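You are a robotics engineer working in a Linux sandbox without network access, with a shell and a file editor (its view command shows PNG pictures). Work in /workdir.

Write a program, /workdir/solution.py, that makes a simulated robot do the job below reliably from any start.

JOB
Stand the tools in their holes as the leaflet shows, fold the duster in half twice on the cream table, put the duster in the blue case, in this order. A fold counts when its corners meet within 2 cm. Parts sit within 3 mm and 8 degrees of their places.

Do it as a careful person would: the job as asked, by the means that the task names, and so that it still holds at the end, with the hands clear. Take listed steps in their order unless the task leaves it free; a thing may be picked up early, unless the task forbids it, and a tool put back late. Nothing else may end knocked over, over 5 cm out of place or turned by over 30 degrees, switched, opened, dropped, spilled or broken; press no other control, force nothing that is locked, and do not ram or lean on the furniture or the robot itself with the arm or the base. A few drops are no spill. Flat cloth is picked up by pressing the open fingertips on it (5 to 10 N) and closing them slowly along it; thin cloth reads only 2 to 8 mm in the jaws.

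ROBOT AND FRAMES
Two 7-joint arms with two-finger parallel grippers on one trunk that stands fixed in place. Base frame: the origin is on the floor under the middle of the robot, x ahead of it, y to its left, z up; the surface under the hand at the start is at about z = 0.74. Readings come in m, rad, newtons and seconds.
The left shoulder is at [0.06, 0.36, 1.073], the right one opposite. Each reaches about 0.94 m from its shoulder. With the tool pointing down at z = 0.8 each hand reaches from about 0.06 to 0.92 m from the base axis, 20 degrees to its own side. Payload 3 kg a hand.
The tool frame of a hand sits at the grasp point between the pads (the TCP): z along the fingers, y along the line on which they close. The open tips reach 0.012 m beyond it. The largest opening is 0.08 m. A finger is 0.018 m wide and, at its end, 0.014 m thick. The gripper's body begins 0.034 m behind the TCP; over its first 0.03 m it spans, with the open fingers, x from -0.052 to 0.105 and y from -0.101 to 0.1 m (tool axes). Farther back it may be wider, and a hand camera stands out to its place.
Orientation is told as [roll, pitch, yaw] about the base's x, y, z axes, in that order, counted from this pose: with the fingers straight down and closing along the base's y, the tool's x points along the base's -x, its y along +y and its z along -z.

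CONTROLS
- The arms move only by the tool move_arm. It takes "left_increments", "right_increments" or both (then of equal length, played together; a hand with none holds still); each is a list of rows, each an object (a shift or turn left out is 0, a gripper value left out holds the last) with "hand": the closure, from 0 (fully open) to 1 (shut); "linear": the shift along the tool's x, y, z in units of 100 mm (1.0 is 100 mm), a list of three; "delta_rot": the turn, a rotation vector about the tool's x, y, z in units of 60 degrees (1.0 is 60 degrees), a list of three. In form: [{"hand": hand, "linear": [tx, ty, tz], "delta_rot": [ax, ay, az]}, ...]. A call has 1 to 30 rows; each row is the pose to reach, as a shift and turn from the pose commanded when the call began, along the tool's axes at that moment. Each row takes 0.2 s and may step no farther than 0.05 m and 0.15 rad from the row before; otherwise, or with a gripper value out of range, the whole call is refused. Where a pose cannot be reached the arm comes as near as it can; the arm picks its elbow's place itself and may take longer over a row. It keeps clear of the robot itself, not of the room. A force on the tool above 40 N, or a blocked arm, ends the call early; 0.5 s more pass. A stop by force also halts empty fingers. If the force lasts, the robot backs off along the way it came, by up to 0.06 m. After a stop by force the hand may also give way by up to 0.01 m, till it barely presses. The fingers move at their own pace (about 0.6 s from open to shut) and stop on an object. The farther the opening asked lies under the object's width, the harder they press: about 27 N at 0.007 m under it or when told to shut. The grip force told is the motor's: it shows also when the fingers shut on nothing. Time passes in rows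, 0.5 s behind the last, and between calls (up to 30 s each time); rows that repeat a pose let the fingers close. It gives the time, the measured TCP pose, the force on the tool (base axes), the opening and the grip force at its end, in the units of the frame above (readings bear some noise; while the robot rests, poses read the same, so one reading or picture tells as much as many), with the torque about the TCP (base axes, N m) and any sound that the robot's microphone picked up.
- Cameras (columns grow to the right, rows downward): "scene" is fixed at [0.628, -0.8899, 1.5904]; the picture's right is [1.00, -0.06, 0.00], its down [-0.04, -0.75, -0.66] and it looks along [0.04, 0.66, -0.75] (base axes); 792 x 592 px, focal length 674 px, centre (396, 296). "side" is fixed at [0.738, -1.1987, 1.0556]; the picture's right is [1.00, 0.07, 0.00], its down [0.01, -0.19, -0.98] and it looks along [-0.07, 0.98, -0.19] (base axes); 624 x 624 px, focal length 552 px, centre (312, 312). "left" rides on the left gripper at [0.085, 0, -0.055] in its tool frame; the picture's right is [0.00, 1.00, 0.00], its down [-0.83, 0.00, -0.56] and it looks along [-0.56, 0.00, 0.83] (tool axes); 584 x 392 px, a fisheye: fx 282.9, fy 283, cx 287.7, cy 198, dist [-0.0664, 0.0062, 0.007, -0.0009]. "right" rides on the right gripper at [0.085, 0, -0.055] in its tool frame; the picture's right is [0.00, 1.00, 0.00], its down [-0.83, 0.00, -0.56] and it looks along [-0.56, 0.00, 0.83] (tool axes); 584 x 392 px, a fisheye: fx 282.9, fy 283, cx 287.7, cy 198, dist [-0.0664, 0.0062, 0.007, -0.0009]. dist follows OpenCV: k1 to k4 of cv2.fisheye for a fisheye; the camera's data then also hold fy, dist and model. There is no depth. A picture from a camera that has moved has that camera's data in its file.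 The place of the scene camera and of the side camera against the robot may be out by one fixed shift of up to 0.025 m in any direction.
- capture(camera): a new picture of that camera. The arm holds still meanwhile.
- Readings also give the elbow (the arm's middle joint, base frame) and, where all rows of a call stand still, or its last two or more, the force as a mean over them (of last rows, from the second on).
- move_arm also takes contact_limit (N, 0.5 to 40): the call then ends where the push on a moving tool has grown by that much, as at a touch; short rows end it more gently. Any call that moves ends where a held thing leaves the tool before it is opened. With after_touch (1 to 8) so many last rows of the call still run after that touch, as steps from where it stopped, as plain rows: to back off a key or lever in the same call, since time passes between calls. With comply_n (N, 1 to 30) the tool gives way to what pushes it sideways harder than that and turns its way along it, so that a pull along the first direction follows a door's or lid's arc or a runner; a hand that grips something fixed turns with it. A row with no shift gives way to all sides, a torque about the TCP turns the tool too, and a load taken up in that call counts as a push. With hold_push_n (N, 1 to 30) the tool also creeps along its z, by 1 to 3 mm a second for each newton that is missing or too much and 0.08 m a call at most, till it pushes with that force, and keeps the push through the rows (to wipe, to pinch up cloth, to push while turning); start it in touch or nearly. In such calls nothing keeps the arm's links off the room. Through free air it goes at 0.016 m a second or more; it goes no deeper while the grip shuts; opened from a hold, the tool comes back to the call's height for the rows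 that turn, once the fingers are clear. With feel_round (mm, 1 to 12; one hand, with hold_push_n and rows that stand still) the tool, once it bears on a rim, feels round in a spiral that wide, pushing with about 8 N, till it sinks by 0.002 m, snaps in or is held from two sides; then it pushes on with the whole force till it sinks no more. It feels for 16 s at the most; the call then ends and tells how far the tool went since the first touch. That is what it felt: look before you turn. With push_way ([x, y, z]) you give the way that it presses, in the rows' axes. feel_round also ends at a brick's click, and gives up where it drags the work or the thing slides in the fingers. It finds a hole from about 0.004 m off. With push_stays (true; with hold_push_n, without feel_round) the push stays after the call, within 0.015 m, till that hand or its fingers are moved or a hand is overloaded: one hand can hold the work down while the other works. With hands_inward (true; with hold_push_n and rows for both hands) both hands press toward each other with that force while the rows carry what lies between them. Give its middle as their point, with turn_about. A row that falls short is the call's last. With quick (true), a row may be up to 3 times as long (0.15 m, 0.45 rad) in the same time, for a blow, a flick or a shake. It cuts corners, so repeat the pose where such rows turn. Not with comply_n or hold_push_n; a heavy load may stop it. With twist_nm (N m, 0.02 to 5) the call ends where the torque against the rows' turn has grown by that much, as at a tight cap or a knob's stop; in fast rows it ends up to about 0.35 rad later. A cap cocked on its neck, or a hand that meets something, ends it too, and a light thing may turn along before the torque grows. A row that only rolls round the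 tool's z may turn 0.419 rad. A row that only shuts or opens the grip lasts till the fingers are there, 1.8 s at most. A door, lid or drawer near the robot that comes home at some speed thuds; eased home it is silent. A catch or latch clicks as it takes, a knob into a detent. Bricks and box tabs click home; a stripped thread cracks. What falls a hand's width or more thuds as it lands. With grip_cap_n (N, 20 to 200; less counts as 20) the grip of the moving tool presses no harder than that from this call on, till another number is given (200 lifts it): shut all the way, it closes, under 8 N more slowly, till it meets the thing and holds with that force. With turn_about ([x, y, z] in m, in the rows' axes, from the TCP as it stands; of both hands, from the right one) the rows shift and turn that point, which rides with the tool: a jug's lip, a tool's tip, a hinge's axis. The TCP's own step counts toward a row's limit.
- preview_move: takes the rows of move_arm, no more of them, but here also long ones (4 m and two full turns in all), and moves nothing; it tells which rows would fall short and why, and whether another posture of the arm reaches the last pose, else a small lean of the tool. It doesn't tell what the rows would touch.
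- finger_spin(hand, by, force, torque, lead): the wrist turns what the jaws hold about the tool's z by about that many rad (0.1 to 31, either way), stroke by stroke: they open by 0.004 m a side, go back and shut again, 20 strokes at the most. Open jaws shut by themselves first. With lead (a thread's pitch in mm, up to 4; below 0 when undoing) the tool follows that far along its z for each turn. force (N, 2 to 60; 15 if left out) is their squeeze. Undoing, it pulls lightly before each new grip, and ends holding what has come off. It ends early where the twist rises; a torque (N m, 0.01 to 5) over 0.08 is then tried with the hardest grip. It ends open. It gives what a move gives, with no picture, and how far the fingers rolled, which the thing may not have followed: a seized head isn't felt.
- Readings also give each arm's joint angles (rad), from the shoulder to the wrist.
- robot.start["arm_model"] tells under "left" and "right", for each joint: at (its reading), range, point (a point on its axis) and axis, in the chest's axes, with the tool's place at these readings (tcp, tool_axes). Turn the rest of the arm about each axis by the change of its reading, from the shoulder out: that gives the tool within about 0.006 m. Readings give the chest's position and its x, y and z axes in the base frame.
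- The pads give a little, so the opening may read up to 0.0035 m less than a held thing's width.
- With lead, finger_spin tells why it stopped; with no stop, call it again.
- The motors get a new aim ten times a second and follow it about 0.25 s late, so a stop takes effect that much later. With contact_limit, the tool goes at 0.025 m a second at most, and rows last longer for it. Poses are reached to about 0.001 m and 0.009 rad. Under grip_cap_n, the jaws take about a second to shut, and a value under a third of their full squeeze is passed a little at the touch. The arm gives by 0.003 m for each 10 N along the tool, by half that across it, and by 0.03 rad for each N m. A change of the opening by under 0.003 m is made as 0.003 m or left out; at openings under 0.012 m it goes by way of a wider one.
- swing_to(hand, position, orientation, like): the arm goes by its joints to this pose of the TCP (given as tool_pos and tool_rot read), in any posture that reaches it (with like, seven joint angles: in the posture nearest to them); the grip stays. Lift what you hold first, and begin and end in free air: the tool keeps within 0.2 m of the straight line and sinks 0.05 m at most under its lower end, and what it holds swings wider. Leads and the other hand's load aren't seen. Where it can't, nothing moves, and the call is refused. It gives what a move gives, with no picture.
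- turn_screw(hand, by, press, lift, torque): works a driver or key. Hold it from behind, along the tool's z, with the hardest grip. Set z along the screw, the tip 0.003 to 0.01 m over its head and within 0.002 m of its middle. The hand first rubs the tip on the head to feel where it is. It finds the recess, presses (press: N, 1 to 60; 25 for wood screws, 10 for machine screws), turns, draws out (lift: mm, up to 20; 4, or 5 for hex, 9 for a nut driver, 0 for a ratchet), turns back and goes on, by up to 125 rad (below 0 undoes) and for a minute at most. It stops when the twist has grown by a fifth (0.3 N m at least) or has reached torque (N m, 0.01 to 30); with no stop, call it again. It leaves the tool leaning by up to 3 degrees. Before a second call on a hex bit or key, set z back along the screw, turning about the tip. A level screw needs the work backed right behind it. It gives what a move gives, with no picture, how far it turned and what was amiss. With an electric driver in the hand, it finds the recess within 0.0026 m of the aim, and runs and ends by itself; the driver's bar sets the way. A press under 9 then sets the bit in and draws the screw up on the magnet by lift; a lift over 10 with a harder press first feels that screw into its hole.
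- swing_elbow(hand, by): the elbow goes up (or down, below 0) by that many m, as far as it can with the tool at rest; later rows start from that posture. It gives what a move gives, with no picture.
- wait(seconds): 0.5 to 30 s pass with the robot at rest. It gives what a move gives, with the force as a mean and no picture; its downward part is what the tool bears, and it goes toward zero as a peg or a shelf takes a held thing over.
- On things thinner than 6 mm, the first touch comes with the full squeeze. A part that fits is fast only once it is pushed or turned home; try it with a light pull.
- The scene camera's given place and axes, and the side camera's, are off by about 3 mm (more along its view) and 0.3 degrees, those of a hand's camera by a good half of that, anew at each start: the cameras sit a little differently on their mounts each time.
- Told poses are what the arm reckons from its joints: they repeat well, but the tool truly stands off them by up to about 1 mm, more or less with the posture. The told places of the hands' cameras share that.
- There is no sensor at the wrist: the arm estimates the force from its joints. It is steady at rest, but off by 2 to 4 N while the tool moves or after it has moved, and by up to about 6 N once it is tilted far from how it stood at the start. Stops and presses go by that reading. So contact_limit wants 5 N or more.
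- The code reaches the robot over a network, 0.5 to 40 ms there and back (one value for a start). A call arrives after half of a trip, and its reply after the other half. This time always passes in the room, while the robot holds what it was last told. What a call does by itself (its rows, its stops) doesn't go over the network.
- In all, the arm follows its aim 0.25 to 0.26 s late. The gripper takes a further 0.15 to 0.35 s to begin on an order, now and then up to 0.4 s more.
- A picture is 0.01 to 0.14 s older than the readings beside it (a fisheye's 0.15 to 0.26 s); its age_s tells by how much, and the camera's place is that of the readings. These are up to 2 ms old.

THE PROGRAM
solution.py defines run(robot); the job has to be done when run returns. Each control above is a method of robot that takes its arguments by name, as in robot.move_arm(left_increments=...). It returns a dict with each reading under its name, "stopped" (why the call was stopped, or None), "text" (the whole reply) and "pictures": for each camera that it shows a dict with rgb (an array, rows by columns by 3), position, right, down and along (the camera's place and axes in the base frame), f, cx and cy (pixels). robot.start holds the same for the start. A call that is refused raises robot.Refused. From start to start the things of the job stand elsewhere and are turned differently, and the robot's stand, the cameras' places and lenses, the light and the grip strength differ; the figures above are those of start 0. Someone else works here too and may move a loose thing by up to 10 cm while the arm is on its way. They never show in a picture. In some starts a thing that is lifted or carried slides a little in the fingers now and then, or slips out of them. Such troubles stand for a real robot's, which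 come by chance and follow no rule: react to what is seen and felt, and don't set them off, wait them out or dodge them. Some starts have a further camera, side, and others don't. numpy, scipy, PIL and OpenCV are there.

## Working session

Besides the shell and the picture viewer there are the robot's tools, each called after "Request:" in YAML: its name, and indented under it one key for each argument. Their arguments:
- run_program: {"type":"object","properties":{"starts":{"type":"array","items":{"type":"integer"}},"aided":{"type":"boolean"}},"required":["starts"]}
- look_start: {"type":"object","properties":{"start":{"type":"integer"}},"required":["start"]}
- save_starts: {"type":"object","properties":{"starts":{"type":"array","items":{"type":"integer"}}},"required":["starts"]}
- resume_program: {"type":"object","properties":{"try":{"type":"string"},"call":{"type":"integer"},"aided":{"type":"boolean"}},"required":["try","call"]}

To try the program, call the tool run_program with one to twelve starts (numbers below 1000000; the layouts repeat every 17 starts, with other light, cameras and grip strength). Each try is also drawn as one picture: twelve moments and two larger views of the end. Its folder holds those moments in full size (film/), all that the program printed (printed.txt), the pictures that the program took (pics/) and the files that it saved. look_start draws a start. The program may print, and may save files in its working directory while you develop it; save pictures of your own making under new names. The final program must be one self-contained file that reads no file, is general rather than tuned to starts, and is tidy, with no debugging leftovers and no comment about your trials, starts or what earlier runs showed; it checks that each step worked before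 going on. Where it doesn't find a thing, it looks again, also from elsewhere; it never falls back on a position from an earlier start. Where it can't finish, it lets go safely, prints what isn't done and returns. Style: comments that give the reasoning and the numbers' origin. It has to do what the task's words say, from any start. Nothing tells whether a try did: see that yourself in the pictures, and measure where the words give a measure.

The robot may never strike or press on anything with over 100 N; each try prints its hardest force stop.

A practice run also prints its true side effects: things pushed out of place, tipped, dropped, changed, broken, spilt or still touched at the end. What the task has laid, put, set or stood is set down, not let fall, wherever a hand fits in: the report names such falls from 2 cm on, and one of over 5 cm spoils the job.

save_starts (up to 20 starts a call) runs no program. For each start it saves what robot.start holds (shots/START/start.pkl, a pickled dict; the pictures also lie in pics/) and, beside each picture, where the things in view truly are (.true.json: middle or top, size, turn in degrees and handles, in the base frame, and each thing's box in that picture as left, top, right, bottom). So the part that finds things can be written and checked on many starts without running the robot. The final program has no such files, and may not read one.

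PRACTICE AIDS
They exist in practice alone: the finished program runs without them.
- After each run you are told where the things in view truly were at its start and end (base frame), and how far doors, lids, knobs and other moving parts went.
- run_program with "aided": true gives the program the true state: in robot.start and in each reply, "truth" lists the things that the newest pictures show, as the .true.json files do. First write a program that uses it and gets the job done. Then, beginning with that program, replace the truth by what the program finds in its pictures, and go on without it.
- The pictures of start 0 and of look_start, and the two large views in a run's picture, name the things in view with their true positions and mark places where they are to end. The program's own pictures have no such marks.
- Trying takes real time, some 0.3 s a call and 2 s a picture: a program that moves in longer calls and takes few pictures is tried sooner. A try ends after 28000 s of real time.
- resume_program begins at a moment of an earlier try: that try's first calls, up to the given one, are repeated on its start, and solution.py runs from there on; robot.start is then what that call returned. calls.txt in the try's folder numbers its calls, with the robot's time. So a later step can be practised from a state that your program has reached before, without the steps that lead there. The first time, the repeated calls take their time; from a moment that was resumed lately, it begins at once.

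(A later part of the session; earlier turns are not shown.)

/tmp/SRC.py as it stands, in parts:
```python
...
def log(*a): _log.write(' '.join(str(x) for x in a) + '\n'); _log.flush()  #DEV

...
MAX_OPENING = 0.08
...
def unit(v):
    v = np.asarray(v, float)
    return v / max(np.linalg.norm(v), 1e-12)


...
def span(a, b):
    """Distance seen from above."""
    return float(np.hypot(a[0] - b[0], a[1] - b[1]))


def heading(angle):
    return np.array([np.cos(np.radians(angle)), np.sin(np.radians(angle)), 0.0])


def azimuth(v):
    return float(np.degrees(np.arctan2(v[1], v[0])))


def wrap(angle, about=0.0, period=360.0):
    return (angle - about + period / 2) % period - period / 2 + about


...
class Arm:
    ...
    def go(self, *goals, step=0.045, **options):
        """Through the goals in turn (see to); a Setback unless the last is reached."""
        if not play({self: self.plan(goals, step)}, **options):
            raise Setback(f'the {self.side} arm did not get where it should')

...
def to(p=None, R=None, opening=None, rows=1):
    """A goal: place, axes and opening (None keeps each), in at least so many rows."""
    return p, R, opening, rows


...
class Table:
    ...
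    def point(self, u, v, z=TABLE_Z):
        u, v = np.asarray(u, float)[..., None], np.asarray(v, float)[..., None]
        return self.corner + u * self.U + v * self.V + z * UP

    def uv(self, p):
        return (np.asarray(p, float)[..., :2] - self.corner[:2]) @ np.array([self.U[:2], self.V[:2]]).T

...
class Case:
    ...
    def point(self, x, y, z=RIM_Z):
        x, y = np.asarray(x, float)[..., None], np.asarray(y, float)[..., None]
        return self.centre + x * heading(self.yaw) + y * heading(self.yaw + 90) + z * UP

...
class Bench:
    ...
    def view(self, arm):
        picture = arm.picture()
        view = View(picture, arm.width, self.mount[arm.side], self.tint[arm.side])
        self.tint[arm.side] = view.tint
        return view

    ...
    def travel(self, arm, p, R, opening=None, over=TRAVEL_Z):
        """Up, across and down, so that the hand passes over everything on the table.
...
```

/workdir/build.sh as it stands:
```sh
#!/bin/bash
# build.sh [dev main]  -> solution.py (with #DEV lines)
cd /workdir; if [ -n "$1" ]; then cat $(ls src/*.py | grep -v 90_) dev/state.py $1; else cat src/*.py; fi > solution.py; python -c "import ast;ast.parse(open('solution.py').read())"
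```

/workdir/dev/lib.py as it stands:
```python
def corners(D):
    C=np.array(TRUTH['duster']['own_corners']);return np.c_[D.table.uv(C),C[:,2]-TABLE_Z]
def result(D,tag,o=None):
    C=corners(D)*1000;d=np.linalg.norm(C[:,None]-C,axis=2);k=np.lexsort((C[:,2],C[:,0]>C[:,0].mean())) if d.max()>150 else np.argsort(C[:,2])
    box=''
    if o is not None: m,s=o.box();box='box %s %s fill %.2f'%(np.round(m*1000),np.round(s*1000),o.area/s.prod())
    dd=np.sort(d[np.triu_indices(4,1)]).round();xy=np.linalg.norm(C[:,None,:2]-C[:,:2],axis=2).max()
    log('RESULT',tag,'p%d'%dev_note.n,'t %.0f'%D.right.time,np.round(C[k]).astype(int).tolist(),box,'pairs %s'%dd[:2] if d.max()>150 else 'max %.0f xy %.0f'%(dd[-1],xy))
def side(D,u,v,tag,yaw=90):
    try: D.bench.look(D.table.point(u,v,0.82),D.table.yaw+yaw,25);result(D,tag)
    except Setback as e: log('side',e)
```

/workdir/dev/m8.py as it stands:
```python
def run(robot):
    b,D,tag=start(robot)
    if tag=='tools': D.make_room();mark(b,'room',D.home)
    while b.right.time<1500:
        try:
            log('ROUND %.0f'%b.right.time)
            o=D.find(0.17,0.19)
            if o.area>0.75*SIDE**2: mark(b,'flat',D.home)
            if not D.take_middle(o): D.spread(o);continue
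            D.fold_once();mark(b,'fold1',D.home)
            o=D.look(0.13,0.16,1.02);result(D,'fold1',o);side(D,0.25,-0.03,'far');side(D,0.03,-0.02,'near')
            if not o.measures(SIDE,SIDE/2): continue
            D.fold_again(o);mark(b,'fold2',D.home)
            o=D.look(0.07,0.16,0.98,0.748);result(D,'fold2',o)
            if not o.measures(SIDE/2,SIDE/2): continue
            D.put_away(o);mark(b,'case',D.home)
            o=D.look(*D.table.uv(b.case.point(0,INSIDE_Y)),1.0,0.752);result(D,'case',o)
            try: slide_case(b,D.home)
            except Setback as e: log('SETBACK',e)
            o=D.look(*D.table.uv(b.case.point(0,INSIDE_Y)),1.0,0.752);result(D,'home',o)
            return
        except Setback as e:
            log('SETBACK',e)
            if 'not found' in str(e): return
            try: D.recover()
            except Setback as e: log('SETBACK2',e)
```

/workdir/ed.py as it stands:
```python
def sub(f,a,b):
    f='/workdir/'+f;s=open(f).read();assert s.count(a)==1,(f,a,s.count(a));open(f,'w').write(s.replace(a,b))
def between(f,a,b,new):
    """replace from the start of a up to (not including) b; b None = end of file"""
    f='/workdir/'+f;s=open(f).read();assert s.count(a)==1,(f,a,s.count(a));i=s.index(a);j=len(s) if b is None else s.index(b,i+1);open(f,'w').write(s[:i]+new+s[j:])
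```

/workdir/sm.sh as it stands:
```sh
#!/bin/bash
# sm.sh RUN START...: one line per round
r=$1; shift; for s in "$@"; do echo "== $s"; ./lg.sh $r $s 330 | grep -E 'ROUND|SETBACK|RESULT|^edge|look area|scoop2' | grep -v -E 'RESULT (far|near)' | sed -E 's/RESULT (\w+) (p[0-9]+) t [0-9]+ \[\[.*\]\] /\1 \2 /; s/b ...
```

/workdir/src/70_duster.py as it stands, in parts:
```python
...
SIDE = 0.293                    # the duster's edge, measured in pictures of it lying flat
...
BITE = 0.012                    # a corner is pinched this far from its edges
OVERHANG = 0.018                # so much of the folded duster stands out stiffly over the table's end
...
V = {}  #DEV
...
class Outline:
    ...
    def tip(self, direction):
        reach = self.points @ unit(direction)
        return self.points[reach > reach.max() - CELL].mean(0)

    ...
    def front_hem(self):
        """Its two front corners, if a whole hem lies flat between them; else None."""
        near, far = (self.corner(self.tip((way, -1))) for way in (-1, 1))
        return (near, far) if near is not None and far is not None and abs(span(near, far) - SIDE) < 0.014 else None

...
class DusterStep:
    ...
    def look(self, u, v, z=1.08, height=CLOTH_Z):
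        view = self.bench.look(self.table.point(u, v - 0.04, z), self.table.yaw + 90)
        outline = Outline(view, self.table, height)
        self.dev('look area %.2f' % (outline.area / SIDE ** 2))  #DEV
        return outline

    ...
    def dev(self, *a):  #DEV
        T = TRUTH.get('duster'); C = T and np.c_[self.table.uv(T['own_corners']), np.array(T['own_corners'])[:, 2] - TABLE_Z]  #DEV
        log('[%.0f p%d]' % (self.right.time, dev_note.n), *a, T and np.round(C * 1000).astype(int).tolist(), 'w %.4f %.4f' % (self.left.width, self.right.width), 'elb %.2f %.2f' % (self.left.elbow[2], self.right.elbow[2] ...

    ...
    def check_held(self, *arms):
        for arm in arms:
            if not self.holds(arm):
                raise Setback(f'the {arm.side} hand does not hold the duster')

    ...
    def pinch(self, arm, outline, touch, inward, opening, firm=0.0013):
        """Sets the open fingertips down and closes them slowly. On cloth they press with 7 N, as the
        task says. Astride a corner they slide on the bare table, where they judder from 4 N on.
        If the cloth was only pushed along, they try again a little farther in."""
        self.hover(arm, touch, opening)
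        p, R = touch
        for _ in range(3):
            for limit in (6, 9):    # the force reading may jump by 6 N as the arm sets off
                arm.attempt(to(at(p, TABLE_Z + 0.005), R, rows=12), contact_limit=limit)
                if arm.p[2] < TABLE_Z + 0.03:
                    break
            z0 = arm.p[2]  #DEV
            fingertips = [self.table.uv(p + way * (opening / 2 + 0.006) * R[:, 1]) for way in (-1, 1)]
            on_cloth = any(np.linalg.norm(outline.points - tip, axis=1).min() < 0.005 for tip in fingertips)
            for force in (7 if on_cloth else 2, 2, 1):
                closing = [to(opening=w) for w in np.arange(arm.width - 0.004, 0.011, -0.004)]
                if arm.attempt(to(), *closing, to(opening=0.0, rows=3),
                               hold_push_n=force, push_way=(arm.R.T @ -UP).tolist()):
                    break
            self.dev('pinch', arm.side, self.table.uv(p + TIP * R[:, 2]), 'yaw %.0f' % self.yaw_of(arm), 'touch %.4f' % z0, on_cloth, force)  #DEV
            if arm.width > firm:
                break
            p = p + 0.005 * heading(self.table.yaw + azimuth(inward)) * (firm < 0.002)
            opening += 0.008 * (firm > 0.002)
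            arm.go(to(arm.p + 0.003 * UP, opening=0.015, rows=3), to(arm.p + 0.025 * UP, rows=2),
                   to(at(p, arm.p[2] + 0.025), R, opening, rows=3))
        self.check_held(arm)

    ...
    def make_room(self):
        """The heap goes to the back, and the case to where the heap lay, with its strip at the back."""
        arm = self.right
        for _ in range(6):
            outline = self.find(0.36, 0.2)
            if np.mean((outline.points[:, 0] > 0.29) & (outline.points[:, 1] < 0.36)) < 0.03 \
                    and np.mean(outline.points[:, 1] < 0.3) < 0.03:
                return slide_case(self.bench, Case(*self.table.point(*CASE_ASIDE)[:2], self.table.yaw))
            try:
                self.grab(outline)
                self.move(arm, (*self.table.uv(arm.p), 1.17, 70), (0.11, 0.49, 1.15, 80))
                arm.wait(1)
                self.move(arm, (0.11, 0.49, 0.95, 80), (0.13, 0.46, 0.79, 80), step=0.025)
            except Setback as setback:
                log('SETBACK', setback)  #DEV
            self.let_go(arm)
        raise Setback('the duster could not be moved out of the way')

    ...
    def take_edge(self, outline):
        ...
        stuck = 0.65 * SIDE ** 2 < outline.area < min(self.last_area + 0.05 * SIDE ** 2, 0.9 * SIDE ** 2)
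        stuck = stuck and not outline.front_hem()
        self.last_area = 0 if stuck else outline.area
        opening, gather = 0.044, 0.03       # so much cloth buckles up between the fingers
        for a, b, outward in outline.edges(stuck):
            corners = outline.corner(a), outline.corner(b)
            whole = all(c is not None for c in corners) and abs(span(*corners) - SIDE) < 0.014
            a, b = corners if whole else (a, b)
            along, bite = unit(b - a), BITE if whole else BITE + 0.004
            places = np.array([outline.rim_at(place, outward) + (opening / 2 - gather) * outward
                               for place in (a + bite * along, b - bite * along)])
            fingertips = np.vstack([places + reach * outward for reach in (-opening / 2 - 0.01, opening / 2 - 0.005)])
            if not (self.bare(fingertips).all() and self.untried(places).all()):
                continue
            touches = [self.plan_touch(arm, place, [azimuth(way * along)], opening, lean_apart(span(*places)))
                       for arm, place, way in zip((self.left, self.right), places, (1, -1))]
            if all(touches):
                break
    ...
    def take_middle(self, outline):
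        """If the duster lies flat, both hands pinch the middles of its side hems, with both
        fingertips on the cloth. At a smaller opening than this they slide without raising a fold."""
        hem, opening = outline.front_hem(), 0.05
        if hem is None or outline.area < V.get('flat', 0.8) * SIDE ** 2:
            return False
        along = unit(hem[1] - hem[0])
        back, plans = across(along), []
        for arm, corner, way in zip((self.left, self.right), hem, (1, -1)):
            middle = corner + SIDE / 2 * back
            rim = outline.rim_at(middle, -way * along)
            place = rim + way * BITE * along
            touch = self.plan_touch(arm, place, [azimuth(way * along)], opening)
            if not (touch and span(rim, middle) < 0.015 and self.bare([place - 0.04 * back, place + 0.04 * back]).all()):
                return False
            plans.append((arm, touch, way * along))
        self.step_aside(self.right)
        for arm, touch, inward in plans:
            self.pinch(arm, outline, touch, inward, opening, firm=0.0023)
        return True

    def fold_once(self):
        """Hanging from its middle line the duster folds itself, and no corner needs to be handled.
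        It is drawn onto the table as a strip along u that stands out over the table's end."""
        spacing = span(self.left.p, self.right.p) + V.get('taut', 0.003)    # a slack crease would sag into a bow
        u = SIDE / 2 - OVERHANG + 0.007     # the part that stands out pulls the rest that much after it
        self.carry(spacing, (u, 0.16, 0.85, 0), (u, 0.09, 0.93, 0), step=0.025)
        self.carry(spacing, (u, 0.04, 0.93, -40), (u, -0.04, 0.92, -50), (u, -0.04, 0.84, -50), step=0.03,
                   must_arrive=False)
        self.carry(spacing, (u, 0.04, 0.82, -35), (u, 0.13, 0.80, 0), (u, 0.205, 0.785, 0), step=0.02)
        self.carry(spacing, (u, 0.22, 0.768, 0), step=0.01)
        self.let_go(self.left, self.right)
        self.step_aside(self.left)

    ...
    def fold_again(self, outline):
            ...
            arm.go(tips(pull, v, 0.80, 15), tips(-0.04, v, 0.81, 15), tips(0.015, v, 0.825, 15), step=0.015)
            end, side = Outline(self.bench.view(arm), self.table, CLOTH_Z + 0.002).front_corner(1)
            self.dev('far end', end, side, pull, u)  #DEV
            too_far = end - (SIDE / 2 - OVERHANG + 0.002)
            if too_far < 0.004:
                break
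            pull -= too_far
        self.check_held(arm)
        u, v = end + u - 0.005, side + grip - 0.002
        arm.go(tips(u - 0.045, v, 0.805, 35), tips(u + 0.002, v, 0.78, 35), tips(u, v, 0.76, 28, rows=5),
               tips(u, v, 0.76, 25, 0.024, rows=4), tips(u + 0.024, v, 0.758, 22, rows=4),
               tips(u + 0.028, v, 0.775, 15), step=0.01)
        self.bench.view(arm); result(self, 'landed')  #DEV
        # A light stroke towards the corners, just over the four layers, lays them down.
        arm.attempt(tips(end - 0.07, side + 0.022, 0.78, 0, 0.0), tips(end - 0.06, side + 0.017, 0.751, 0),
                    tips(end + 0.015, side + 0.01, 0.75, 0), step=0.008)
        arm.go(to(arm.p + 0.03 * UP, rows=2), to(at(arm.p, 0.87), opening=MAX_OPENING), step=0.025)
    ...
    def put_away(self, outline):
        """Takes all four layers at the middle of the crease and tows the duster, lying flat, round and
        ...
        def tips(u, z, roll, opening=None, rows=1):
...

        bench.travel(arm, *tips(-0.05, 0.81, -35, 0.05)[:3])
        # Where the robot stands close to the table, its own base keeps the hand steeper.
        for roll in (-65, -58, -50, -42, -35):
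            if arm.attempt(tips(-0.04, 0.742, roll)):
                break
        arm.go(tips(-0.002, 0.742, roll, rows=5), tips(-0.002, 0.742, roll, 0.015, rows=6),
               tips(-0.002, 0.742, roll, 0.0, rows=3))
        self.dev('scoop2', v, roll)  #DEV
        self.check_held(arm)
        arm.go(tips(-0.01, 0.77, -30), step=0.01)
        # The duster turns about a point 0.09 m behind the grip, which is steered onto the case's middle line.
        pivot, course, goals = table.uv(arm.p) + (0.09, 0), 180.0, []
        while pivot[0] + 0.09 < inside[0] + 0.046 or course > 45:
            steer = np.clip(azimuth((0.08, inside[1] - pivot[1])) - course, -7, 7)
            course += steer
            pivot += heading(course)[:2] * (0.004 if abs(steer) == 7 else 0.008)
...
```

```bash
cd /workdir; grep -h -E ' scoop ' runs/068_start1{05,10,02,03,04}/log.txt | sed -E 's/\[\[.*\]\]//'
cat > /tmp/a.py <<'E'
from ed import *
f='src/70_duster.py'
sub(f,"""            along, bite = unit(b - a), BITE if whole else BITE + 0.004
""","""            # A pinch leaves a crease, and a creased corner curls up by 2 cm: so as far in as the wrists allow.
            along, bite = unit(b - a), np.clip((span(a, b) - 0.19) / 2, 0.016, 0.045)
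""")
sub(f,"hem, opening = outline.front_hem(), 0.05","hem, opening = outline.front_hem(), V['mid']")
sub(f,"firm=0.0023)\n","firm=0.002)\n        self.bench.view(self.right); self.dev('gripped', self.table.uv(self.left.p), self.table.uv(self.right.p), opening)  #DEV\n")
sub(f,"""            p = p + 0.005 * heading(self.table.yaw + azimuth(inward)) * (firm < 0.002)
            opening += 0.008 * (firm > 0.002)
""","""            p = p + 0.005 * heading(self.table.yaw + azimuth(inward)) * (firm < 0.0015)
            opening = min(opening + 0.008 * (firm > 0.0015), MAX_OPENING)
""")
sub(f,"u = SIDE / 2 - OVERHANG + 0.007     # the part that stands out pulls the rest that much after it","u = SIDE / 2 - OVERHANG")
sub(f,"u, v = end + u - 0.005, side","u, v = end + u, side")
sub(f,"self.dev('scoop2', v, roll)","bench.view(arm); self.dev('scoop2', v, roll)")
sub(f,"[place - 0.04 * back, place + 0.04 * back]","[place - 0.05 * back, place + 0.05 * back]")
f='src/60_case.py'
sub(f,"""    for _ in range(6):
        if span(bench.case.centre, goal.centre) < 0.012 and abs(wrap(bench.case.yaw - goal.yaw)) < 6:
""","""    for tries in range(6):
        # The case twists in the fingers by some degrees, so the last few are not worth many tries.
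        if span(bench.case.centre, goal.centre) < 0.01 + 0.004 * tries and abs(wrap(bench.case.yaw - goal.yaw)) < 4 + 2.5 * tries:
""")
E
python - < /tmp/a.py
cat >> dev/lib.py <<'E'
def close(D,o,way,tag,z):
    c=o.tip((way,-way))
    for k,(du,dv,yaw) in enumerate(((0,0,90),(0.07,0,90+90*way),(0.05,0.05,90+45*way if way>0 else -45))):
        try: D.bench.look(D.table.point(c[0]+way*du,c[1]-way*dv,z),D.table.yaw+yaw);result(D,'close%s%d'%(tag,k))
        except Setback as e: log('close',e)
E
cat > /tmp/a.py <<'E'
from ed import *
f='dev/m8.py'
sub(f,"    while b.right.time<1500:","    n=int(b.case.centre[0]*1e5)%2;folds=0\n    while b.right.time<1300:\n        V['mid']=(0.05,0.068)[(n+folds)%2]")
sub(f,";side(D,0.25,-0.03,'far');side(D,0.03,-0.02,'near')",";folds+=1\n            if folds<2: continue")
sub(f,"            D.put_away(o)","            close(D,o,1,'T',0.86);D.put_away(o)")
between(f,"            try: slide_case","            return\n        except","            close(D,o,-1,'C',0.89)\n")
E
python - < /tmp/a.py; sed -i "s/grep -v -E 'RESULT (far|near)'/grep -v -E 'RESULT (far|near|close)'/" sm.sh; ./build.sh "dev/lib.py dev/m8.py"; cat dev/m8.py
```

```text
[631 p43] scoop 0.15100000000000016  w 0.0798 0.0024 elb 1.33 1.34
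[1038 p54] scoop 0.16100000000000017  w 0.0800 0.0030 elb 1.37 1.33
[1510 p68] scoop 0.1610000000000002  w 0.0796 0.0093 elb 1.33 1.33
[682 p44] scoop 0.14700000000000019  w 0.0801 0.0112 elb 1.37 1.34
[935 p55] scoop 0.14500000000000018  w 0.0801 0.0025 elb 1.33 1.34
[742 p47] scoop 0.16100000000000014  w 0.0796 0.0026 elb 1.40 1.26
[744 p50] scoop 0.15100000000000013  w 0.0800 0.0024 elb 1.40 1.25
[716 p46] scoop 0.14900000000000013  w 0.0801 0.0030 elb 1.39 1.27
def run(robot):
    b,D,tag=start(robot)
    if tag=='tools': D.make_room();mark(b,'room',D.home)
    n=int(b.case.centre[0]*1e5)%2;folds=0
    while b.right.time<1300:
        V['mid']=(0.05,0.068)[(n+folds)%2]
        try:
            log('ROUND %.0f'%b.right.time)
            o=D.find(0.17,0.19)
            if o.area>0.75*SIDE**2: mark(b,'flat',D.home)
            if not D.take_middle(o): D.spread(o);continue
            D.fold_once();mark(b,'fold1',D.home)
            o=D.look(0.13,0.16,1.02);result(D,'fold1',o);folds+=1
            if folds<2: continue
            if not o.measures(SIDE,SIDE/2): continue
            D.fold_again(o);mark(b,'fold2',D.home)
            o=D.look(0.07,0.16,0.98,0.748);result(D,'fold2',o)
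            if not o.measures(SIDE/2,SIDE/2): continue
            close(D,o,1,'T',0.86);D.put_away(o);mark(b,'case',D.home)
            o=D.look(*D.table.uv(b.case.point(0,INSIDE_Y)),1.0,0.752);result(D,'case',o)
            close(D,o,-1,'C',0.89)
            return
        except Setback as e:
            log('SETBACK',e)
            if 'not found' in str(e): return
            try: D.recover()
            except Setback as e: log('SETBACK2',e)
```

```bash
cd /workdir; grep -E '!' runs/068_start110/log.txt | tail -8 | cut -c1-260; cat > /tmp/a.py <<'E'
from ed import *
f='src/70_duster.py'
between(f,"        self.bench.travel(arm, *tips(-0.008, v, 0.79","        self.check_held(arm)\n        arm.go(tips(-0.01, v, 0.775",'''        self.bench.travel(arm, *tips(-0.008, v, 0.79, -35, MAX_OPENING)[:3])
        for _ in range(2):
            arm.go(tips(-0.008, v, 0.77, -35, MAX_OPENING, rows=3), tips(-0.004, v, 0.746, -35, rows=4),
                   tips(0.003, v, 0.746, -35, rows=2), tips(0.003, v, 0.746, -35, 0.0, rows=5))
            arm.width > 0.005 and self.bench.view(arm)  #DEV
            self.dev('scoop', v, self.table.uv(arm.p), arm.p[2], arm.force)  #DEV
            if arm.width < 0.005:       # two layers read 0.0025
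                break
            arm.go(to(opening=MAX_OPENING, rows=4))
''')
E
python - < /tmp/a.py;  ./build.sh "dev/lib.py dev/m8.py"
```

```text
[69] ! right p [ 0.444  -0.3525  0.793 ] off [-0.0011  0.0019 -0.0172] ang 0.6 q [-0.103  0.218  0.089  2.752 -0.166  0.168 -0.38 ] F [-0.7  0.5  0.8] stopped in row 10 (right hand): it sank and bears again, or is held from two sides; the commanded pose is now
[141] ! right p [ 0.3886 -0.3102  0.7809] off [-0.0003  0.0011 -0.0138] ang 0.4 q [-1.583 -0.597  2.306  2.789  1.297  0.099  0.545] F [0.8 0.7 1.6] stopped in row 10 (right hand): it sank and bears again, or is held from two sides; the commanded pose is now t
[675] ! right p [ 0.2496 -0.1822  0.7548] off [-0.0029  0.0007  0.0024] ang 1.5 q [ 0.958  0.232 -0.093  2.96   0.407  0.14  -0.325] F [ 0.8 -0.7  0.9] stopped in row 14 (right hand): the force on the tool passed its limit at 40 N (the readings are from after 
[780] ! right p [ 0.5305 -0.3154  0.753 ] off [0.0004 0.0001 0.    ] ang 0.3 q [-0.115  0.489  0.134  2.433 -0.562  0.208 -1.782] F [ 0.1 -0.2  2.5] stopped in row 2 (right hand): the force on the tool passed its limit at 40 N (the readings are from after the 
[928] ! right p [ 0.2509 -0.1809  0.755 ] off [-0.0016  0.002   0.0026] ang 1.0 q [ 0.846  0.229 -0.016  2.965  0.312  0.127 -0.265] F [0.3 0.9 3. ] stopped in row 14 (right hand): the force on the tool passed its limit at 40 N (the readings are from after the
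[968] ! right p [ 0.2631 -0.0558  0.7745] off [-0.0013  0.0023  0.0274] ang 11.4 q [ 0.464  0.667  0.796  2.402 -1.244  1.442 -1.642] F [ 0.9 -0.5 -0.2] right hand out of reach, approached as far as the arm can: row 3 (row 3: the arm would meet the robot's bod
[969] ! right p [ 0.2631 -0.056   0.7745] off [-0.0018  0.0026  0.0261] ang 4.4 q [ 0.464  0.667  0.796  2.403 -1.244  1.442 -1.642] F [ 0.8 -0.6 -0.3] right hand out of reach, approached as far as the arm can: row 1 (row 1: the arm would meet the robot's body
[970] ! right p [ 0.2631 -0.0559  0.7745] off [-0.0025  0.0034  0.0248] ang 3.6 q [ 0.464  0.667  0.796  2.403 -1.244  1.442 -1.642] F [ 0.9 -0.4 -0.1] right hand out of reach, approached as far as the arm can: row 1 (row 1: the arm would meet the robot's body
```

Request:
run_program:
  starts: [106,109,111,112,113,114,116,117,119,120,121,122]
  aided: true

```text
start 106: the program ran to its end; ended at 1302 s after 558 calls; force stops 0; side effects: none; picture: runs/069_start106/film.png
truly, at the start (base frame, m): blue case middle [0.447, -0.242, 0.753], turned -46.0 degrees; oiler middle [0.524, -0.049, 0.784], turned -44.0 degrees; drill chuck middle [0.635, -0.088, 0.766], turned 68.0 degrees; brass arbor middle [0.616, -0.138, 0.773], turned -44.0 degrees; chip brush middle [0.499, -0.025, 0.787], turned -44.0 degrees; marking crayon middle [0.595, -0.117, 0.781], turned -44.0 degrees; tommy bar middle [0.548, -0.073, 0.778], turned -44.0 degrees; duster middle [0.62, -0.355, 0.755], its own corners [[0.659, -0.246, 0.741], [0.687, -0.33, 0.741], [0.621, -0.457, 0.741], [0.51, -0.356, 0.741]], 33% lying open; cream table top [0.923, -0.47, 0.74], turned -45.0 degrees; blue case inside top [0.43, -0.258, 0.744], turned -46.0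 degrees; tool block middle [0.558, -0.082, 0.749], turned -44.0 degrees
truly, at the end (base frame, m): blue case middle [0.655, -0.455, 0.753], turned -45.0 degrees; oiler middle [0.668, -0.337, 0.784], turned -93.0 degrees; drill chuck middle [0.694, -0.363, 0.772], turned -21.0 degrees; brass arbor middle [0.717, -0.386, 0.773], turned -63.0 degrees; chip brush middle [0.738, -0.407, 0.787], turned -16.0 degrees; marking crayon middle [0.758, -0.427, 0.781], turned 17.0 degrees; tommy bar middle [0.776, -0.445, 0.778], turned 88.0 degrees; duster middle [0.485, -0.201, 0.748], its own corners [[0.4, -0.165, 0.769], [0.363, -0.094, 0.748], [0.415, -0.377, 0.742], [0.651, -0.22, 0.751]], 61% lying open; cream table top [0.923, -0.47, 0.74], turned -45.0 degrees; blue case inside top [0.639, -0.472, 0.744], turned -45.0 degrees; tool block middle [0.558, -0.082, 0.749], turned -44.0 degrees; leaflet middle [0.941, -0.218, 0.873], turned -50.0 degrees

start 109: the program ran to its end; ended at 1198 s after 552 calls; force stops 3, the hardest at 40 N; side effects: care chuck on the floor; picture: runs/069_start109/film.png
truly, at the start (base frame, m): blue case middle [0.496, -0.111, 0.753], turned -136.0 degrees; oiler middle [0.63, -0.042, 0.778], turned -89.0 degrees; drill chuck middle [0.565, 0.083, 0.766], turned -112.0 degrees; brass arbor middle [0.579, 0.135, 0.767], turned 46.0 degrees; chip brush middle [0.64, 0.121, 0.787], turned -53.0 degrees; marking crayon middle [0.72, 0.014, 0.781], turned -53.0 degrees; tommy bar middle [0.682, 0.066, 0.778], turned -53.0 degrees; duster middle [0.742, -0.255, 0.761], its own corners [[0.752, -0.153, 0.741], [0.797, -0.235, 0.741], [0.753, -0.325, 0.789], [0.679, -0.206, 0.75]], 22% lying open; cream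 table top [0.993, -0.329, 0.74], turned -45.0 degrees; blue case inside top [0.48, -0.094, 0.744], turned -136.0 degrees; tool block middle [0.69, 0.055, 0.749], turned -53.0 degrees
truly, at the end (base frame, m): blue case middle [0.726, -0.311, 0.753], turned -44.0 degrees; oiler middle [0.736, -0.192, 0.784], turned -7.0 degrees; drill chuck middle [0.524, 0.106, 0.026], turned 56.0 degrees; brass arbor middle [0.787, -0.241, 0.773], turned 60.0 degrees; chip brush middle [0.809, -0.262, 0.787], turned 19.0 degrees; marking crayon middle [0.828, -0.281, 0.781], turned 28.0 degrees; tommy bar middle [0.846, -0.299, 0.778], turned 24.0 degrees; duster middle [0.717, -0.323, 0.754], its own corners [[0.714, -0.23, 0.745], [0.726, -0.231, 0.747], [0.711, -0.22, 0.748], [0.723, -0.234, 0.76]], 22% lying open; cream table top [0.993, -0.329, 0.74], turned -45.0 degrees; blue case inside top [0.709, -0.327, 0.744], turned -44.0 degrees; tool block middle [0.689, 0.055, 0.749], turned -53.0 degrees; leaflet middle [1.006, -0.117, 0.873], turned -48.0 degrees; blue work t-shirt middle [1.004, -0.428, 0.784], its own corners (two of the hem, then the upper outer ends) [[0.944, -0.499, 0.743], [0.999, -0.408, 0.742], [1.034, -0.572, 0.752], [0.914, -0.433, 0.741]], the middle of its top edge [1.103, -0.373, 0.745], 12% lying open

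start 111: the program ran to its end; ended at 1225 s after 545 calls; force stops 5, the hardest at 40 N; side effects: none; picture: runs/069_start111/film.png
truly, at the start (base frame, m): blue case middle [0.485, -0.133, 0.753], turned -35.0 degrees; oiler middle [0.594, 0.093, 0.778], turned 102.0 degrees; drill chuck middle [0.708, -0.003, 0.766], turned 119.0 degrees; brass arbor middle [0.641, 0.067, 0.767], turned 103.0 degrees; chip brush middle [0.546, 0.063, 0.787], turned -43.0 degrees; marking crayon middle [0.642, -0.029, 0.781], turned -43.0 degrees; tommy bar middle [0.596, 0.015, 0.778], turned -43.0 degrees; duster middle [0.707, -0.29, 0.761], its own corners [[0.717, -0.188, 0.741], [0.762, -0.271, 0.741], [0.718, -0.361, 0.789], [0.643, -0.241, 0.75]], 22% lying open; cream table top [0.958, -0.364, 0.74], turned -45.0 degrees; blue case inside top [0.472, -0.152, 0.744], turned -35.0 degrees; tool block middle [0.605, 0.006, 0.749], turned -43.0 degrees
truly, at the end (base frame, m): blue case middle [0.698, -0.336, 0.753], turned -38.0 degrees; oiler middle [0.698, -0.217, 0.784], turned 89.0 degrees; drill chuck middle [0.726, -0.24, 0.772], turned 180.0 degrees; brass arbor middle [0.751, -0.26, 0.773], turned 165.0 degrees; chip brush middle [0.775, -0.278, 0.787], turned -8.0 degrees; marking crayon middle [0.797, -0.295, 0.781], turned 34.0 degrees; tommy bar middle [0.817, -0.31, 0.778], turned -6.0 degrees; duster middle [0.681, -0.358, 0.75], its own corners [[0.673, -0.258, 0.745], [0.697, -0.272, 0.765], [0.682, -0.257, 0.753], [0.687, -0.274, 0.754]], 27% lying open; cream table top [0.958, -0.364, 0.74], turned -45.0 degrees; blue case inside top [0.684, -0.354, 0.744], turned -38.0 degrees; tool block middle [0.605, 0.006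, 0.749], turned -43.0 degrees; leaflet middle [0.948, -0.114, 0.873], turned -40.0 degrees; blue work t-shirt middle [0.969, -0.463, 0.784], its own corners (two of the hem, then the upper outer ends) [[0.909, -0.534, 0.743], [0.963, -0.443, 0.742], [0.999, -0.608, 0.752], [0.879, -0.469, 0.741]], the middle of its top edge [1.068, -0.409, 0.745], 12% lying open

start 112: the program ran to its end; ended at 933 s after 426 calls; force stops 3, the hardest at 40 N; side effects: none; picture: runs/069_start112/film.png
truly, at the start (base frame, m): blue case middle [0.512, -0.219, 0.753], turned 124.0 degrees; oiler middle [0.572, -0.022, 0.784], turned -45.0 degrees; drill chuck middle [0.697, -0.062, 0.766], turned 108.0 degrees; brass arbor middle [0.627, -0.013, 0.767], turned -116.0 degrees; chip brush middle [0.547, 0.003, 0.787], turned -45.0 degrees; marking crayon middle [0.641, -0.091, 0.781], turned -45.0 degrees; tommy bar middle [0.596, -0.046, 0.778], turned -45.0 degrees; duster middle [0.707, -0.361, 0.761], its own corners [[0.717, -0.259, 0.741], [0.762, -0.341, 0.741], [0.718, -0.431, 0.789], [0.643, -0.312, 0.75]], 22% lying open; cream table top [0.958, -0.435, 0.74], turned -45.0 degrees; blue case inside top [0.531, -0.206, 0.744], turned 124.0 degrees; tool block middle [0.605, -0.055, 0.749], turned -45.0 degrees
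truly, at the end (base frame, m): blue case middle [0.697, -0.409, 0.753], turned -40.0 degrees; oiler middle [0.7, -0.288, 0.784], turned 68.0 degrees; drill chuck middle [0.728, -0.313, 0.772], turned 3.0 degrees; brass arbor middle [0.753, -0.334, 0.773], turned -169.0 degrees; chip brush middle [0.776, -0.353, 0.787], turned 59.0 degrees; marking crayon middle [0.796, -0.371, 0.781], turned 53.0 degrees; tommy bar middle [0.816, -0.388, 0.778], turned 41.0 degrees; duster middle [0.682, -0.425, 0.751], its own corners [[0.66, -0.32, 0.753], [0.685, -0.332, 0.748], [0.673, -0.332, 0.745], [0.679, -0.332, 0.761]], 25% lying open; cream table top [0.958, -0.435, 0.74], turned -45.0 degrees; blue case inside top [0.682, -0.426, 0.744], turned -40.0 degrees; tool block middle [0.606, -0.055, 0.749], turned -45.0 degrees; leaflet middle [0.963, -0.164, 0.873], turned -46.0 degrees; blue work t-shirt middle [0.969, -0.534, 0.784], its own corners (two of the hem, then the upper outer ends) [[0.909, -0.605, 0.743], [0.963, -0.514, 0.742], [0.999, -0.678, 0.752], [0.879, -0.54, 0.741]], the middle of its top edge [1.068, -0.479, 0.745], 12% lying open

start 113: the program ran to its end; ended at 788 s after 375 calls; force stops 3, the hardest at 40 N; side effects: care chuck is still touched; picture: runs/069_start113/film.png
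truly, at the start (base frame, m): blue case middle [0.486, -0.056, 0.753], turned -49.0 degrees; oiler middle [0.595, 0.218, 0.778], turned -131.0 degrees; drill chuck middle [0.619, 0.073, 0.772], turned -45.0 degrees; brass arbor middle [0.686, 0.084, 0.767], turned 135.0 degrees; chip brush middle [0.547, 0.144, 0.787], turned -45.0 degrees; marking crayon middle [0.641, 0.05, 0.781], turned -45.0 degrees; tommy bar middle [0.596, 0.095, 0.778], turned -45.0 degrees; duster middle [0.717, -0.157, 0.763], its own corners [[0.711, -0.062, 0.755], [0.773, -0.138, 0.741], [0.731, -0.224, 0.741], [0.668, -0.1, 0.756]], 21% lying open; cream table top [0.958, -0.294, 0.74], turned -45.0 degrees; blue case inside top [0.468, -0.071, 0.744], turned -49.0 degrees; tool block middle [0.605, 0.086, 0.749], turned -45.0 degrees; leaflet middle [0.955, -0.041, 0.873], turned -50.0 degrees; blue work t-shirt middle [0.968, -0.392, 0.784], its own corners (two of the hem, then the upper outer ends) [[0.908, -0.464, 0.743], [0.963, -0.373, 0.742], [0.999, -0.537, 0.752], [0.879, -0.398, 0.741]], the middle of its top edge [1.068, -0.338, 0.745], 12% lying open
truly, at the end (base frame, m): blue case middle [0.692, -0.268, 0.753], turned -43.0 degrees; oiler middle [0.7, -0.148, 0.784], turned -145.0 degrees; drill chuck middle [0.728, -0.174, 0.772], turned 77.0 degrees; brass arbor middle [0.752, -0.196, 0.773], turned -78.0 degrees; chip brush middle [0.774, -0.217, 0.787], turned -17.0 degrees; marking crayon middle [0.794, -0.235, 0.781], turned 21.0 degrees; tommy bar middle [0.813, -0.255, 0.778], turned 83.0 degrees; duster middle [0.672, -0.279, 0.749], its own corners [[0.669, -0.18, 0.748], [0.669, -0.181, 0.745], [0.693, -0.189, 0.762], [0.675, -0.184, 0.749]], 27%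 lying open; cream table top [0.958, -0.294, 0.74], turned -45.0 degrees; blue case inside top [0.676, -0.284, 0.744], turned -43.0 degrees; tool block middle [0.605, 0.086, 0.749], turned -45.0 degrees; leaflet middle [0.955, -0.041, 0.873], turned -50.0 degrees; blue work t-shirt middle [0.968, -0.392, 0.784], its own corners (two of the hem, then the upper outer ends) [[0.908, -0.464, 0.743], [0.963, -0.373, 0.742], [0.999, -0.537, 0.752], [0.879, -0.398, 0.741]], the middle of its top edge [1.068, -0.338, 0.745], 12% lying open

start 114: the program ran to its end; ended at 1196 s after 543 calls; force stops 3, the hardest at 40 N; side effects: none; picture: runs/069_start114/film.png
truly, at the start (base frame, m): blue case middle [0.524, -0.264, 0.753], turned 28.0 degrees; oiler middle [0.615, 0.007, 0.778], turned 110.0 degrees; drill chuck middle [0.655, 0.162, 0.766], turned -138.0 degrees; brass arbor middle [0.537, -0.043, 0.767], turned 15.0 degrees; chip brush middle [0.547, 0.003, 0.787], turned -45.0 degrees; marking crayon middle [0.641, -0.091, 0.781], turned -45.0 degrees; tommy bar middle [0.596, -0.046, 0.778], turned -45.0 degrees; duster middle [0.703, -0.373, 0.757], its own corners [[0.716, -0.259, 0.741], [0.762, -0.342, 0.741], [0.719, -0.459, 0.744], [0.599, -0.395, 0.777]], 27% lying open; cream table top [0.958, -0.435, 0.74], turned -45.0 degrees; blue case inside top [0.534, -0.284, 0.744], turned 28.0 degrees; tool block middle [0.605, -0.055, 0.749], turned -45.0 degrees
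truly, at the end (base frame, m): blue case middle [0.694, -0.413, 0.753], turned -43.0 degrees; oiler middle [0.702, -0.293, 0.784], turned 40.0 degrees; drill chuck middle [0.73, -0.32, 0.772], turned -91.0 degrees; brass arbor middle [0.754, -0.341, 0.773], turned -66.0 degrees; chip brush middle [0.776, -0.362, 0.787], turned -17.0 degrees; marking crayon middle [0.796, -0.38, 0.781], turned 50.0 degrees; tommy bar middle [0.815, -0.4, 0.778], turned 25.0 degrees; duster middle [0.668, -0.425, 0.749], its own corners [[0.663, -0.327, 0.747], [0.662, -0.326, 0.745], [0.672, -0.331, 0.761], [0.657, -0.324, 0.748]], 26% lying open; cream table top [0.958, -0.435, 0.74], turned -45.0 degrees; blue case inside top [0.678, -0.43, 0.744], turned -43.0 degrees; tool block middle [0.605, -0.055, 0.749], turned -45.0 degrees; leaflet middle [0.958, -0.183, 0.873], turned -43.0 degrees; blue work t-shirt middle [0.969, -0.534, 0.784], its own corners (two of the hem, then the upper outer ends) [[0.909, -0.605, 0.743], [0.963, -0.514, 0.742], [0.999, -0.678, 0.752], [0.879, -0.54, 0.741]], the middle of its top edge [1.068, -0.479, 0.745], 12% lying open

start 116: the program ran to its end; ended at 1320 s after 593 calls; force stops 3, the hardest at 40 N; side effects: none; picture: runs/069_start116/film.png
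truly, at the start (base frame, m): blue case middle [0.594, -0.139, 0.753], turned -50.0 degrees; oiler middle [0.663, 0.123, 0.778], turned 77.0 degrees; drill chuck middle [0.695, 0.072, 0.766], turned -57.0 degrees; brass arbor middle [0.494, -0.049, 0.767], turned -24.0 degrees; chip brush middle [0.618, 0.074, 0.787], turned -45.0 degrees; marking crayon middle [0.712, -0.021, 0.781], turned -45.0 degrees; tommy bar middle [0.667, 0.025, 0.778], turned -45.0 degrees; duster middle [0.749, -0.279, 0.757], its own corners [[0.754, -0.169, 0.741], [0.81, -0.247, 0.741], [0.743, -0.344, 0.741], [0.667, -0.258, 0.764]], 25% lying open; cream table top [1.029, -0.364, 0.74], turned -45.0 degrees; blue case inside top [0.576, -0.153, 0.744], turned -50.0 degrees; tool block middle [0.676, 0.016, 0.749], turned -45.0 degrees
truly, at the end (base frame, m): blue case middle [0.761, -0.348, 0.753], turned -44.0 degrees; oiler middle [0.772, -0.23, 0.784], turned 62.0 degrees; drill chuck middle [0.8, -0.255, 0.772], turned -166.0 degrees; brass arbor middle [0.823, -0.278, 0.773], turned 3.0 degrees; chip brush middle [0.844, -0.299, 0.787], turned -12.0 degrees; marking crayon middle [0.863, -0.317, 0.781], turned -13.0 degrees; tommy bar middle [0.883, -0.337, 0.778], turned -88.0 degrees; duster middle [0.626, -0.139, 0.756], its own corners [[0.697, -0.222, 0.773], [0.668, -0.101, 0.767], [0.688, -0.229, 0.784], [0.583, -0.008, 0.741]], 27% lying open; cream table top [1.029, -0.364, 0.74], turned -45.0 degrees; blue case inside top [0.745, -0.364, 0.744], turned -44.0 degrees; tool block middle [0.676, 0.016, 0.749], turned -45.0 degrees; leaflet middle [1.038, -0.128, 0.873], turned -42.0 degrees

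start 117: the program ran to its end; ended at 1309 s after 578 calls; force stops 7, the hardest at 40 N; side effects: none; picture: runs/069_start117/film.png
truly, at the start (base frame, m): blue case middle [0.442, -0.19, 0.753], turned 47.0 degrees; oiler middle [0.52, -0.06, 0.778], turned 115.0 degrees; drill chuck middle [0.478, -0.011, 0.766], turned 33.0 degrees; brass arbor middle [0.568, -0.104, 0.767], turned -39.0 degrees; chip brush middle [0.521, 0.024, 0.787], turned -45.0 degrees; marking crayon middle [0.615, -0.071, 0.781], turned -45.0 degrees; tommy bar middle [0.57, -0.025, 0.778], turned -45.0 degrees; duster middle [0.631, -0.319, 0.758], its own corners [[0.645, -0.204, 0.744], [0.694, -0.287, 0.741], [0.608, -0.371, 0.741], [0.58, -0.264, 0.75]], 28% lying open; cream table top [0.923, -0.4, 0.74], turned -45.0 degrees; blue case inside top [0.459, -0.206, 0.744], turned 47.0 degrees; tool block middle [0.579, -0.035, 0.749], turned -45.0 degrees; leaflet middle [0.906, -0.184, 0.873], turned -46.0 degrees
truly, at the end (base frame, m): blue case middle [0.66, -0.375, 0.753], turned -43.0 degrees; oiler middle [0.668, -0.255, 0.784], turned 28.0 degrees; drill chuck middle [0.696, -0.28, 0.772], turned 80.0 degrees; brass arbor middle [0.72, -0.303, 0.773], turned 21.0 degrees; chip brush middle [0.742, -0.323, 0.787], turned -16.0 degrees; marking crayon middle [0.761, -0.342, 0.781], turned 26.0 degrees; tommy bar middle [0.78, -0.361, 0.778], turned 24.0 degrees; duster middle [0.364, -0.058, 0.739], its own corners [[0.427, -0.147, 0.744], [0.326, -0.127, 0.749], [0.447, -0.153, 0.745], [0.303, 0.01, 0.687]], 24% lying open; cream table top [0.923, -0.4, 0.74], turned -45.0 degrees; blue case inside top [0.644, -0.392, 0.744], turned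 -43.0 degrees; tool block middle [0.579, -0.034, 0.749], turned -45.0 degrees

start 119: the program ran to its end; ended at 1221 s after 532 calls; force stops 2, the hardest at 40 N; side effects: none; picture: runs/069_start119/film.png
truly, at the start (base frame, m): blue case middle [0.538, -0.242, 0.753], turned 122.0 degrees; oiler middle [0.638, 0.034, 0.778], turned -115.0 degrees; drill chuck middle [0.712, -0.083, 0.766], turned 164.0 degrees; brass arbor middle [0.765, -0.104, 0.767], turned 131.0 degrees; chip brush middle [0.583, -0.033, 0.787], turned -45.0 degrees; marking crayon middle [0.677, -0.127, 0.781], turned -45.0 degrees; tommy bar middle [0.631, -0.081, 0.778], turned -45.0 degrees; duster middle [0.742, -0.396, 0.761], its own corners [[0.752, -0.294, 0.741], [0.797, -0.377, 0.741], [0.753, -0.467, 0.789], [0.679, -0.348, 0.75]], 22% lying open; cream table top [0.993, -0.47, 0.74], turned -45.0 degrees; blue case inside top [0.558, -0.23, 0.744], turned 122.0 degrees; tool block middle [0.641, -0.091, 0.749], turned -45.0 degrees
truly, at the end (base frame, m): blue case middle [0.728, -0.45, 0.753], turned -43.0 degrees; oiler middle [0.737, -0.331, 0.784], turned 30.0 degrees; drill chuck middle [0.764, -0.356, 0.772], turned 127.0 degrees; brass arbor middle [0.788, -0.379, 0.773], turned -101.0 degrees; chip brush middle [0.81, -0.4, 0.787], turned 70.0 degrees; marking crayon middle [0.831, -0.418, 0.781], turned 50.0 degrees; tommy bar middle [0.849, -0.436, 0.778], turned 38.0 degrees; duster middle [0.704, -0.461, 0.752], its own corners [[0.694, -0.356, 0.754], [0.719, -0.374, 0.745], [0.694, -0.369, 0.745], [0.722, -0.372, 0.746]], 24% lying open; cream table top [0.993, -0.47, 0.74], turned -45.0 degrees; blue case inside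 top [0.713, -0.467, 0.744], turned -43.0 degrees; tool block middle [0.641, -0.091, 0.749], turned -45.0 degrees; leaflet middle [1.028, -0.249, 0.873], turned -53.0 degrees; blue work t-shirt middle [1.004, -0.569, 0.784], its own corners (two of the hem, then the upper outer ends) [[0.944, -0.64, 0.743], [0.998, -0.549, 0.742], [1.034, -0.714, 0.752], [0.914, -0.575, 0.741]], the middle of its top edge [1.103, -0.515, 0.745], 12% lying open

start 120: the program ran to its end; ended at 882 s after 415 calls; force stops 3, the hardest at 53 N; side effects: none; picture: runs/069_start120/film.png
truly, at the start (base frame, m): blue case middle [0.568, -0.175, 0.753], turned -147.0 degrees; oiler middle [0.672, 0.031, 0.778], turned 37.0 degrees; drill chuck middle [0.724, -0.018, 0.766], turned 129.0 degrees; brass arbor middle [0.653, 0.096, 0.767], turned 30.0 degrees; chip brush middle [0.583, 0.038, 0.787], turned -45.0 degrees; marking crayon middle [0.677, -0.056, 0.781], turned -45.0 degrees; tommy bar middle [0.631, -0.011, 0.778], turned -45.0 degrees; duster middle [0.742, -0.326, 0.761], its own corners [[0.752, -0.223, 0.741], [0.797, -0.306, 0.741], [0.753, -0.396, 0.789], [0.679, -0.277, 0.75]], 22% lying open; cream table top [0.993, -0.4, 0.74], turned -45.0 degrees; blue case inside top [0.555, -0.155, 0.744], turned -147.0 degrees; tool block middle [0.641, -0.02, 0.749], turned -45.0 degrees
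truly, at the end (base frame, m): blue case middle [0.726, -0.38, 0.753], turned -44.0 degrees; oiler middle [0.737, -0.26, 0.784], turned 121.0 degrees; drill chuck middle [0.763, -0.287, 0.772], turned 62.0 degrees; brass arbor middle [0.787, -0.31, 0.773], turned 159.0 degrees; chip brush middle [0.809, -0.331, 0.787], turned 26.0 degrees; marking crayon middle [0.828, -0.349, 0.781], turned 39.0 degrees; tommy bar middle [0.847, -0.367, 0.778], turned 39.0 degrees; duster middle [0.707, -0.392, 0.749], its own corners [[0.714, -0.296, 0.751], [0.708, -0.295, 0.752], [0.716, -0.299, 0.764], [0.709, -0.298, 0.751]], 26% lying open; cream table top [0.993, -0.4, 0.74], turned -45.0 degrees; blue case inside top [0.71, -0.396, 0.744], turned -44.0 degrees; tool block middle [0.641, -0.02, 0.749], turned -45.0 degrees; leaflet middle [0.999, -0.128, 0.873], turned -44.0 degrees; blue work t-shirt middle [1.004, -0.498, 0.784], its own corners (two of the hem, then the upper outer ends) [[0.944, -0.569, 0.743], [0.999, -0.479, 0.742], [1.034, -0.643, 0.752], [0.914, -0.504, 0.741]], the middle of its top edge [1.103, -0.444, 0.745], 12% lying open

start 121: the program ran to its end; ended at 1061 s after 491 calls; force stops 6, the hardest at 40 N; side effects: care chuck is still touched; picture: runs/069_start121/film.png
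truly, at the start (base frame, m): blue case middle [0.539, -0.249, 0.753], turned 62.0 degrees; oiler middle [0.575, 0.05, 0.778], turned 8.0 degrees; drill chuck middle [0.722, -0.067, 0.766], turned -166.0 degrees; brass arbor middle [0.655, 0.139, 0.767], turned -58.0 degrees; chip brush middle [0.58, 0.004, 0.787], turned -40.0 degrees; marking crayon middle [0.682, -0.082, 0.781], turned -40.0 degrees; tommy bar middle [0.633, -0.041, 0.778], turned -40.0 degrees; duster middle [0.703, -0.361, 0.762], its own corners [[0.692, -0.26, 0.743], [0.762, -0.342, 0.741], [0.701, -0.425, 0.794], [0.628, -0.316, 0.768]], 22% lying open; cream table top [0.958, -0.435, 0.74], turned -45.0 degrees; blue case inside top [0.56, -0.259, 0.744], turned 62.0 degrees; tool block middle [0.643, -0.049, 0.749], turned -40.0 degrees
truly, at the end (base frame, m): blue case middle [0.699, -0.408, 0.753], turned -41.0 degrees; oiler middle [0.704, -0.288, 0.784], turned -125.0 degrees; drill chuck middle [0.732, -0.313, 0.772], turned 161.0 degrees; brass arbor middle [0.756, -0.333, 0.773], turned -21.0 degrees; chip brush middle [0.779, -0.354, 0.787], turned 8.0 degrees; marking crayon middle [0.799, -0.371, 0.781], turned 18.0 degrees; tommy bar middle [0.819, -0.388, 0.778], turned -141.0 degrees; duster middle [0.682, -0.419, 0.75], its own corners [[0.677, -0.32, 0.749], [0.685, -0.327, 0.747], [0.673, -0.317, 0.753], [0.682, -0.336, 0.764]], 25% lying open; cream table top [0.958, -0.435, 0.74], turned -45.0 degrees; blue case inside top [0.684, -0.425, 0.744], turned -41.0 degrees; tool block middle [0.643, -0.049, 0.749], turned -40.0 degrees; leaflet middle [1.026, -0.203, 0.873], turned -47.0 degrees; blue work t-shirt middle [0.969, -0.534, 0.784], its own corners (two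 of the hem, then the upper outer ends) [[0.909, -0.605, 0.743], [0.963, -0.514, 0.742], [0.999, -0.678, 0.752], [0.879, -0.54, 0.741]], the middle of its top edge [1.068, -0.479, 0.745], 12% lying open

start 122: the program ran to its end; ended at 386 s after 217 calls; force stops 0; side effects: wiper is still touched; picture: runs/069_start122/film.png
truly, at the start (base frame, m): blue case middle [0.455, -0.21, 0.753], turned 31.0 degrees; oiler middle [0.58, -0.033, 0.778], turned -86.0 degrees; drill chuck middle [0.467, 0.01, 0.766], turned -67.0 degrees; brass arbor middle [0.588, 0.136, 0.767], turned -123.0 degrees; chip brush middle [0.497, -0.022, 0.787], turned -45.0 degrees; marking crayon middle [0.591, -0.117, 0.781], turned -45.0 degrees; tommy bar middle [0.546, -0.071, 0.778], turned -45.0 degrees; duster middle [0.61, -0.317, 0.759], its own corners [[0.64, -0.204, 0.744], [0.671, -0.294, 0.741], [0.599, -0.395, 0.741], [0.489, -0.349, 0.741]], 29% lying open; cream table top [0.887, -0.435, 0.74], turned -45.0 degrees; blue case inside top [0.467, -0.23, 0.744], turned 31.0 degrees; tool block middle [0.555, -0.081, 0.749], turned -45.0 degrees
truly, at the end (base frame, m): blue case middle [0.625, -0.41, 0.753], turned -41.0 degrees; oiler middle [0.629, -0.291, 0.784], turned -148.0 degrees; drill chuck middle [0.656, -0.314, 0.772], turned 81.0 degrees; brass arbor middle [0.681, -0.336, 0.773], turned -74.0 degrees; chip brush middle [0.705, -0.355, 0.787], turned -11.0 degrees; marking crayon middle [0.725, -0.373, 0.781], turned 53.0 degrees; tommy bar middle [0.746, -0.392, 0.778], turned 22.0 degrees; duster middle [0.487, -0.29, 0.768], its own corners [[0.498, -0.329, 0.748], [0.435, -0.178, 0.746], [0.455, -0.298, 0.741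], [0.432, -0.324, 0.846]], 24% lying open; cream table top [0.887, -0.435, 0.74], turned -45.0 degrees; blue case inside top [0.61, -0.427, 0.744], turned -41.0 degrees; tool block middle [0.555, -0.081, 0.749], turned -45.0 degrees
```

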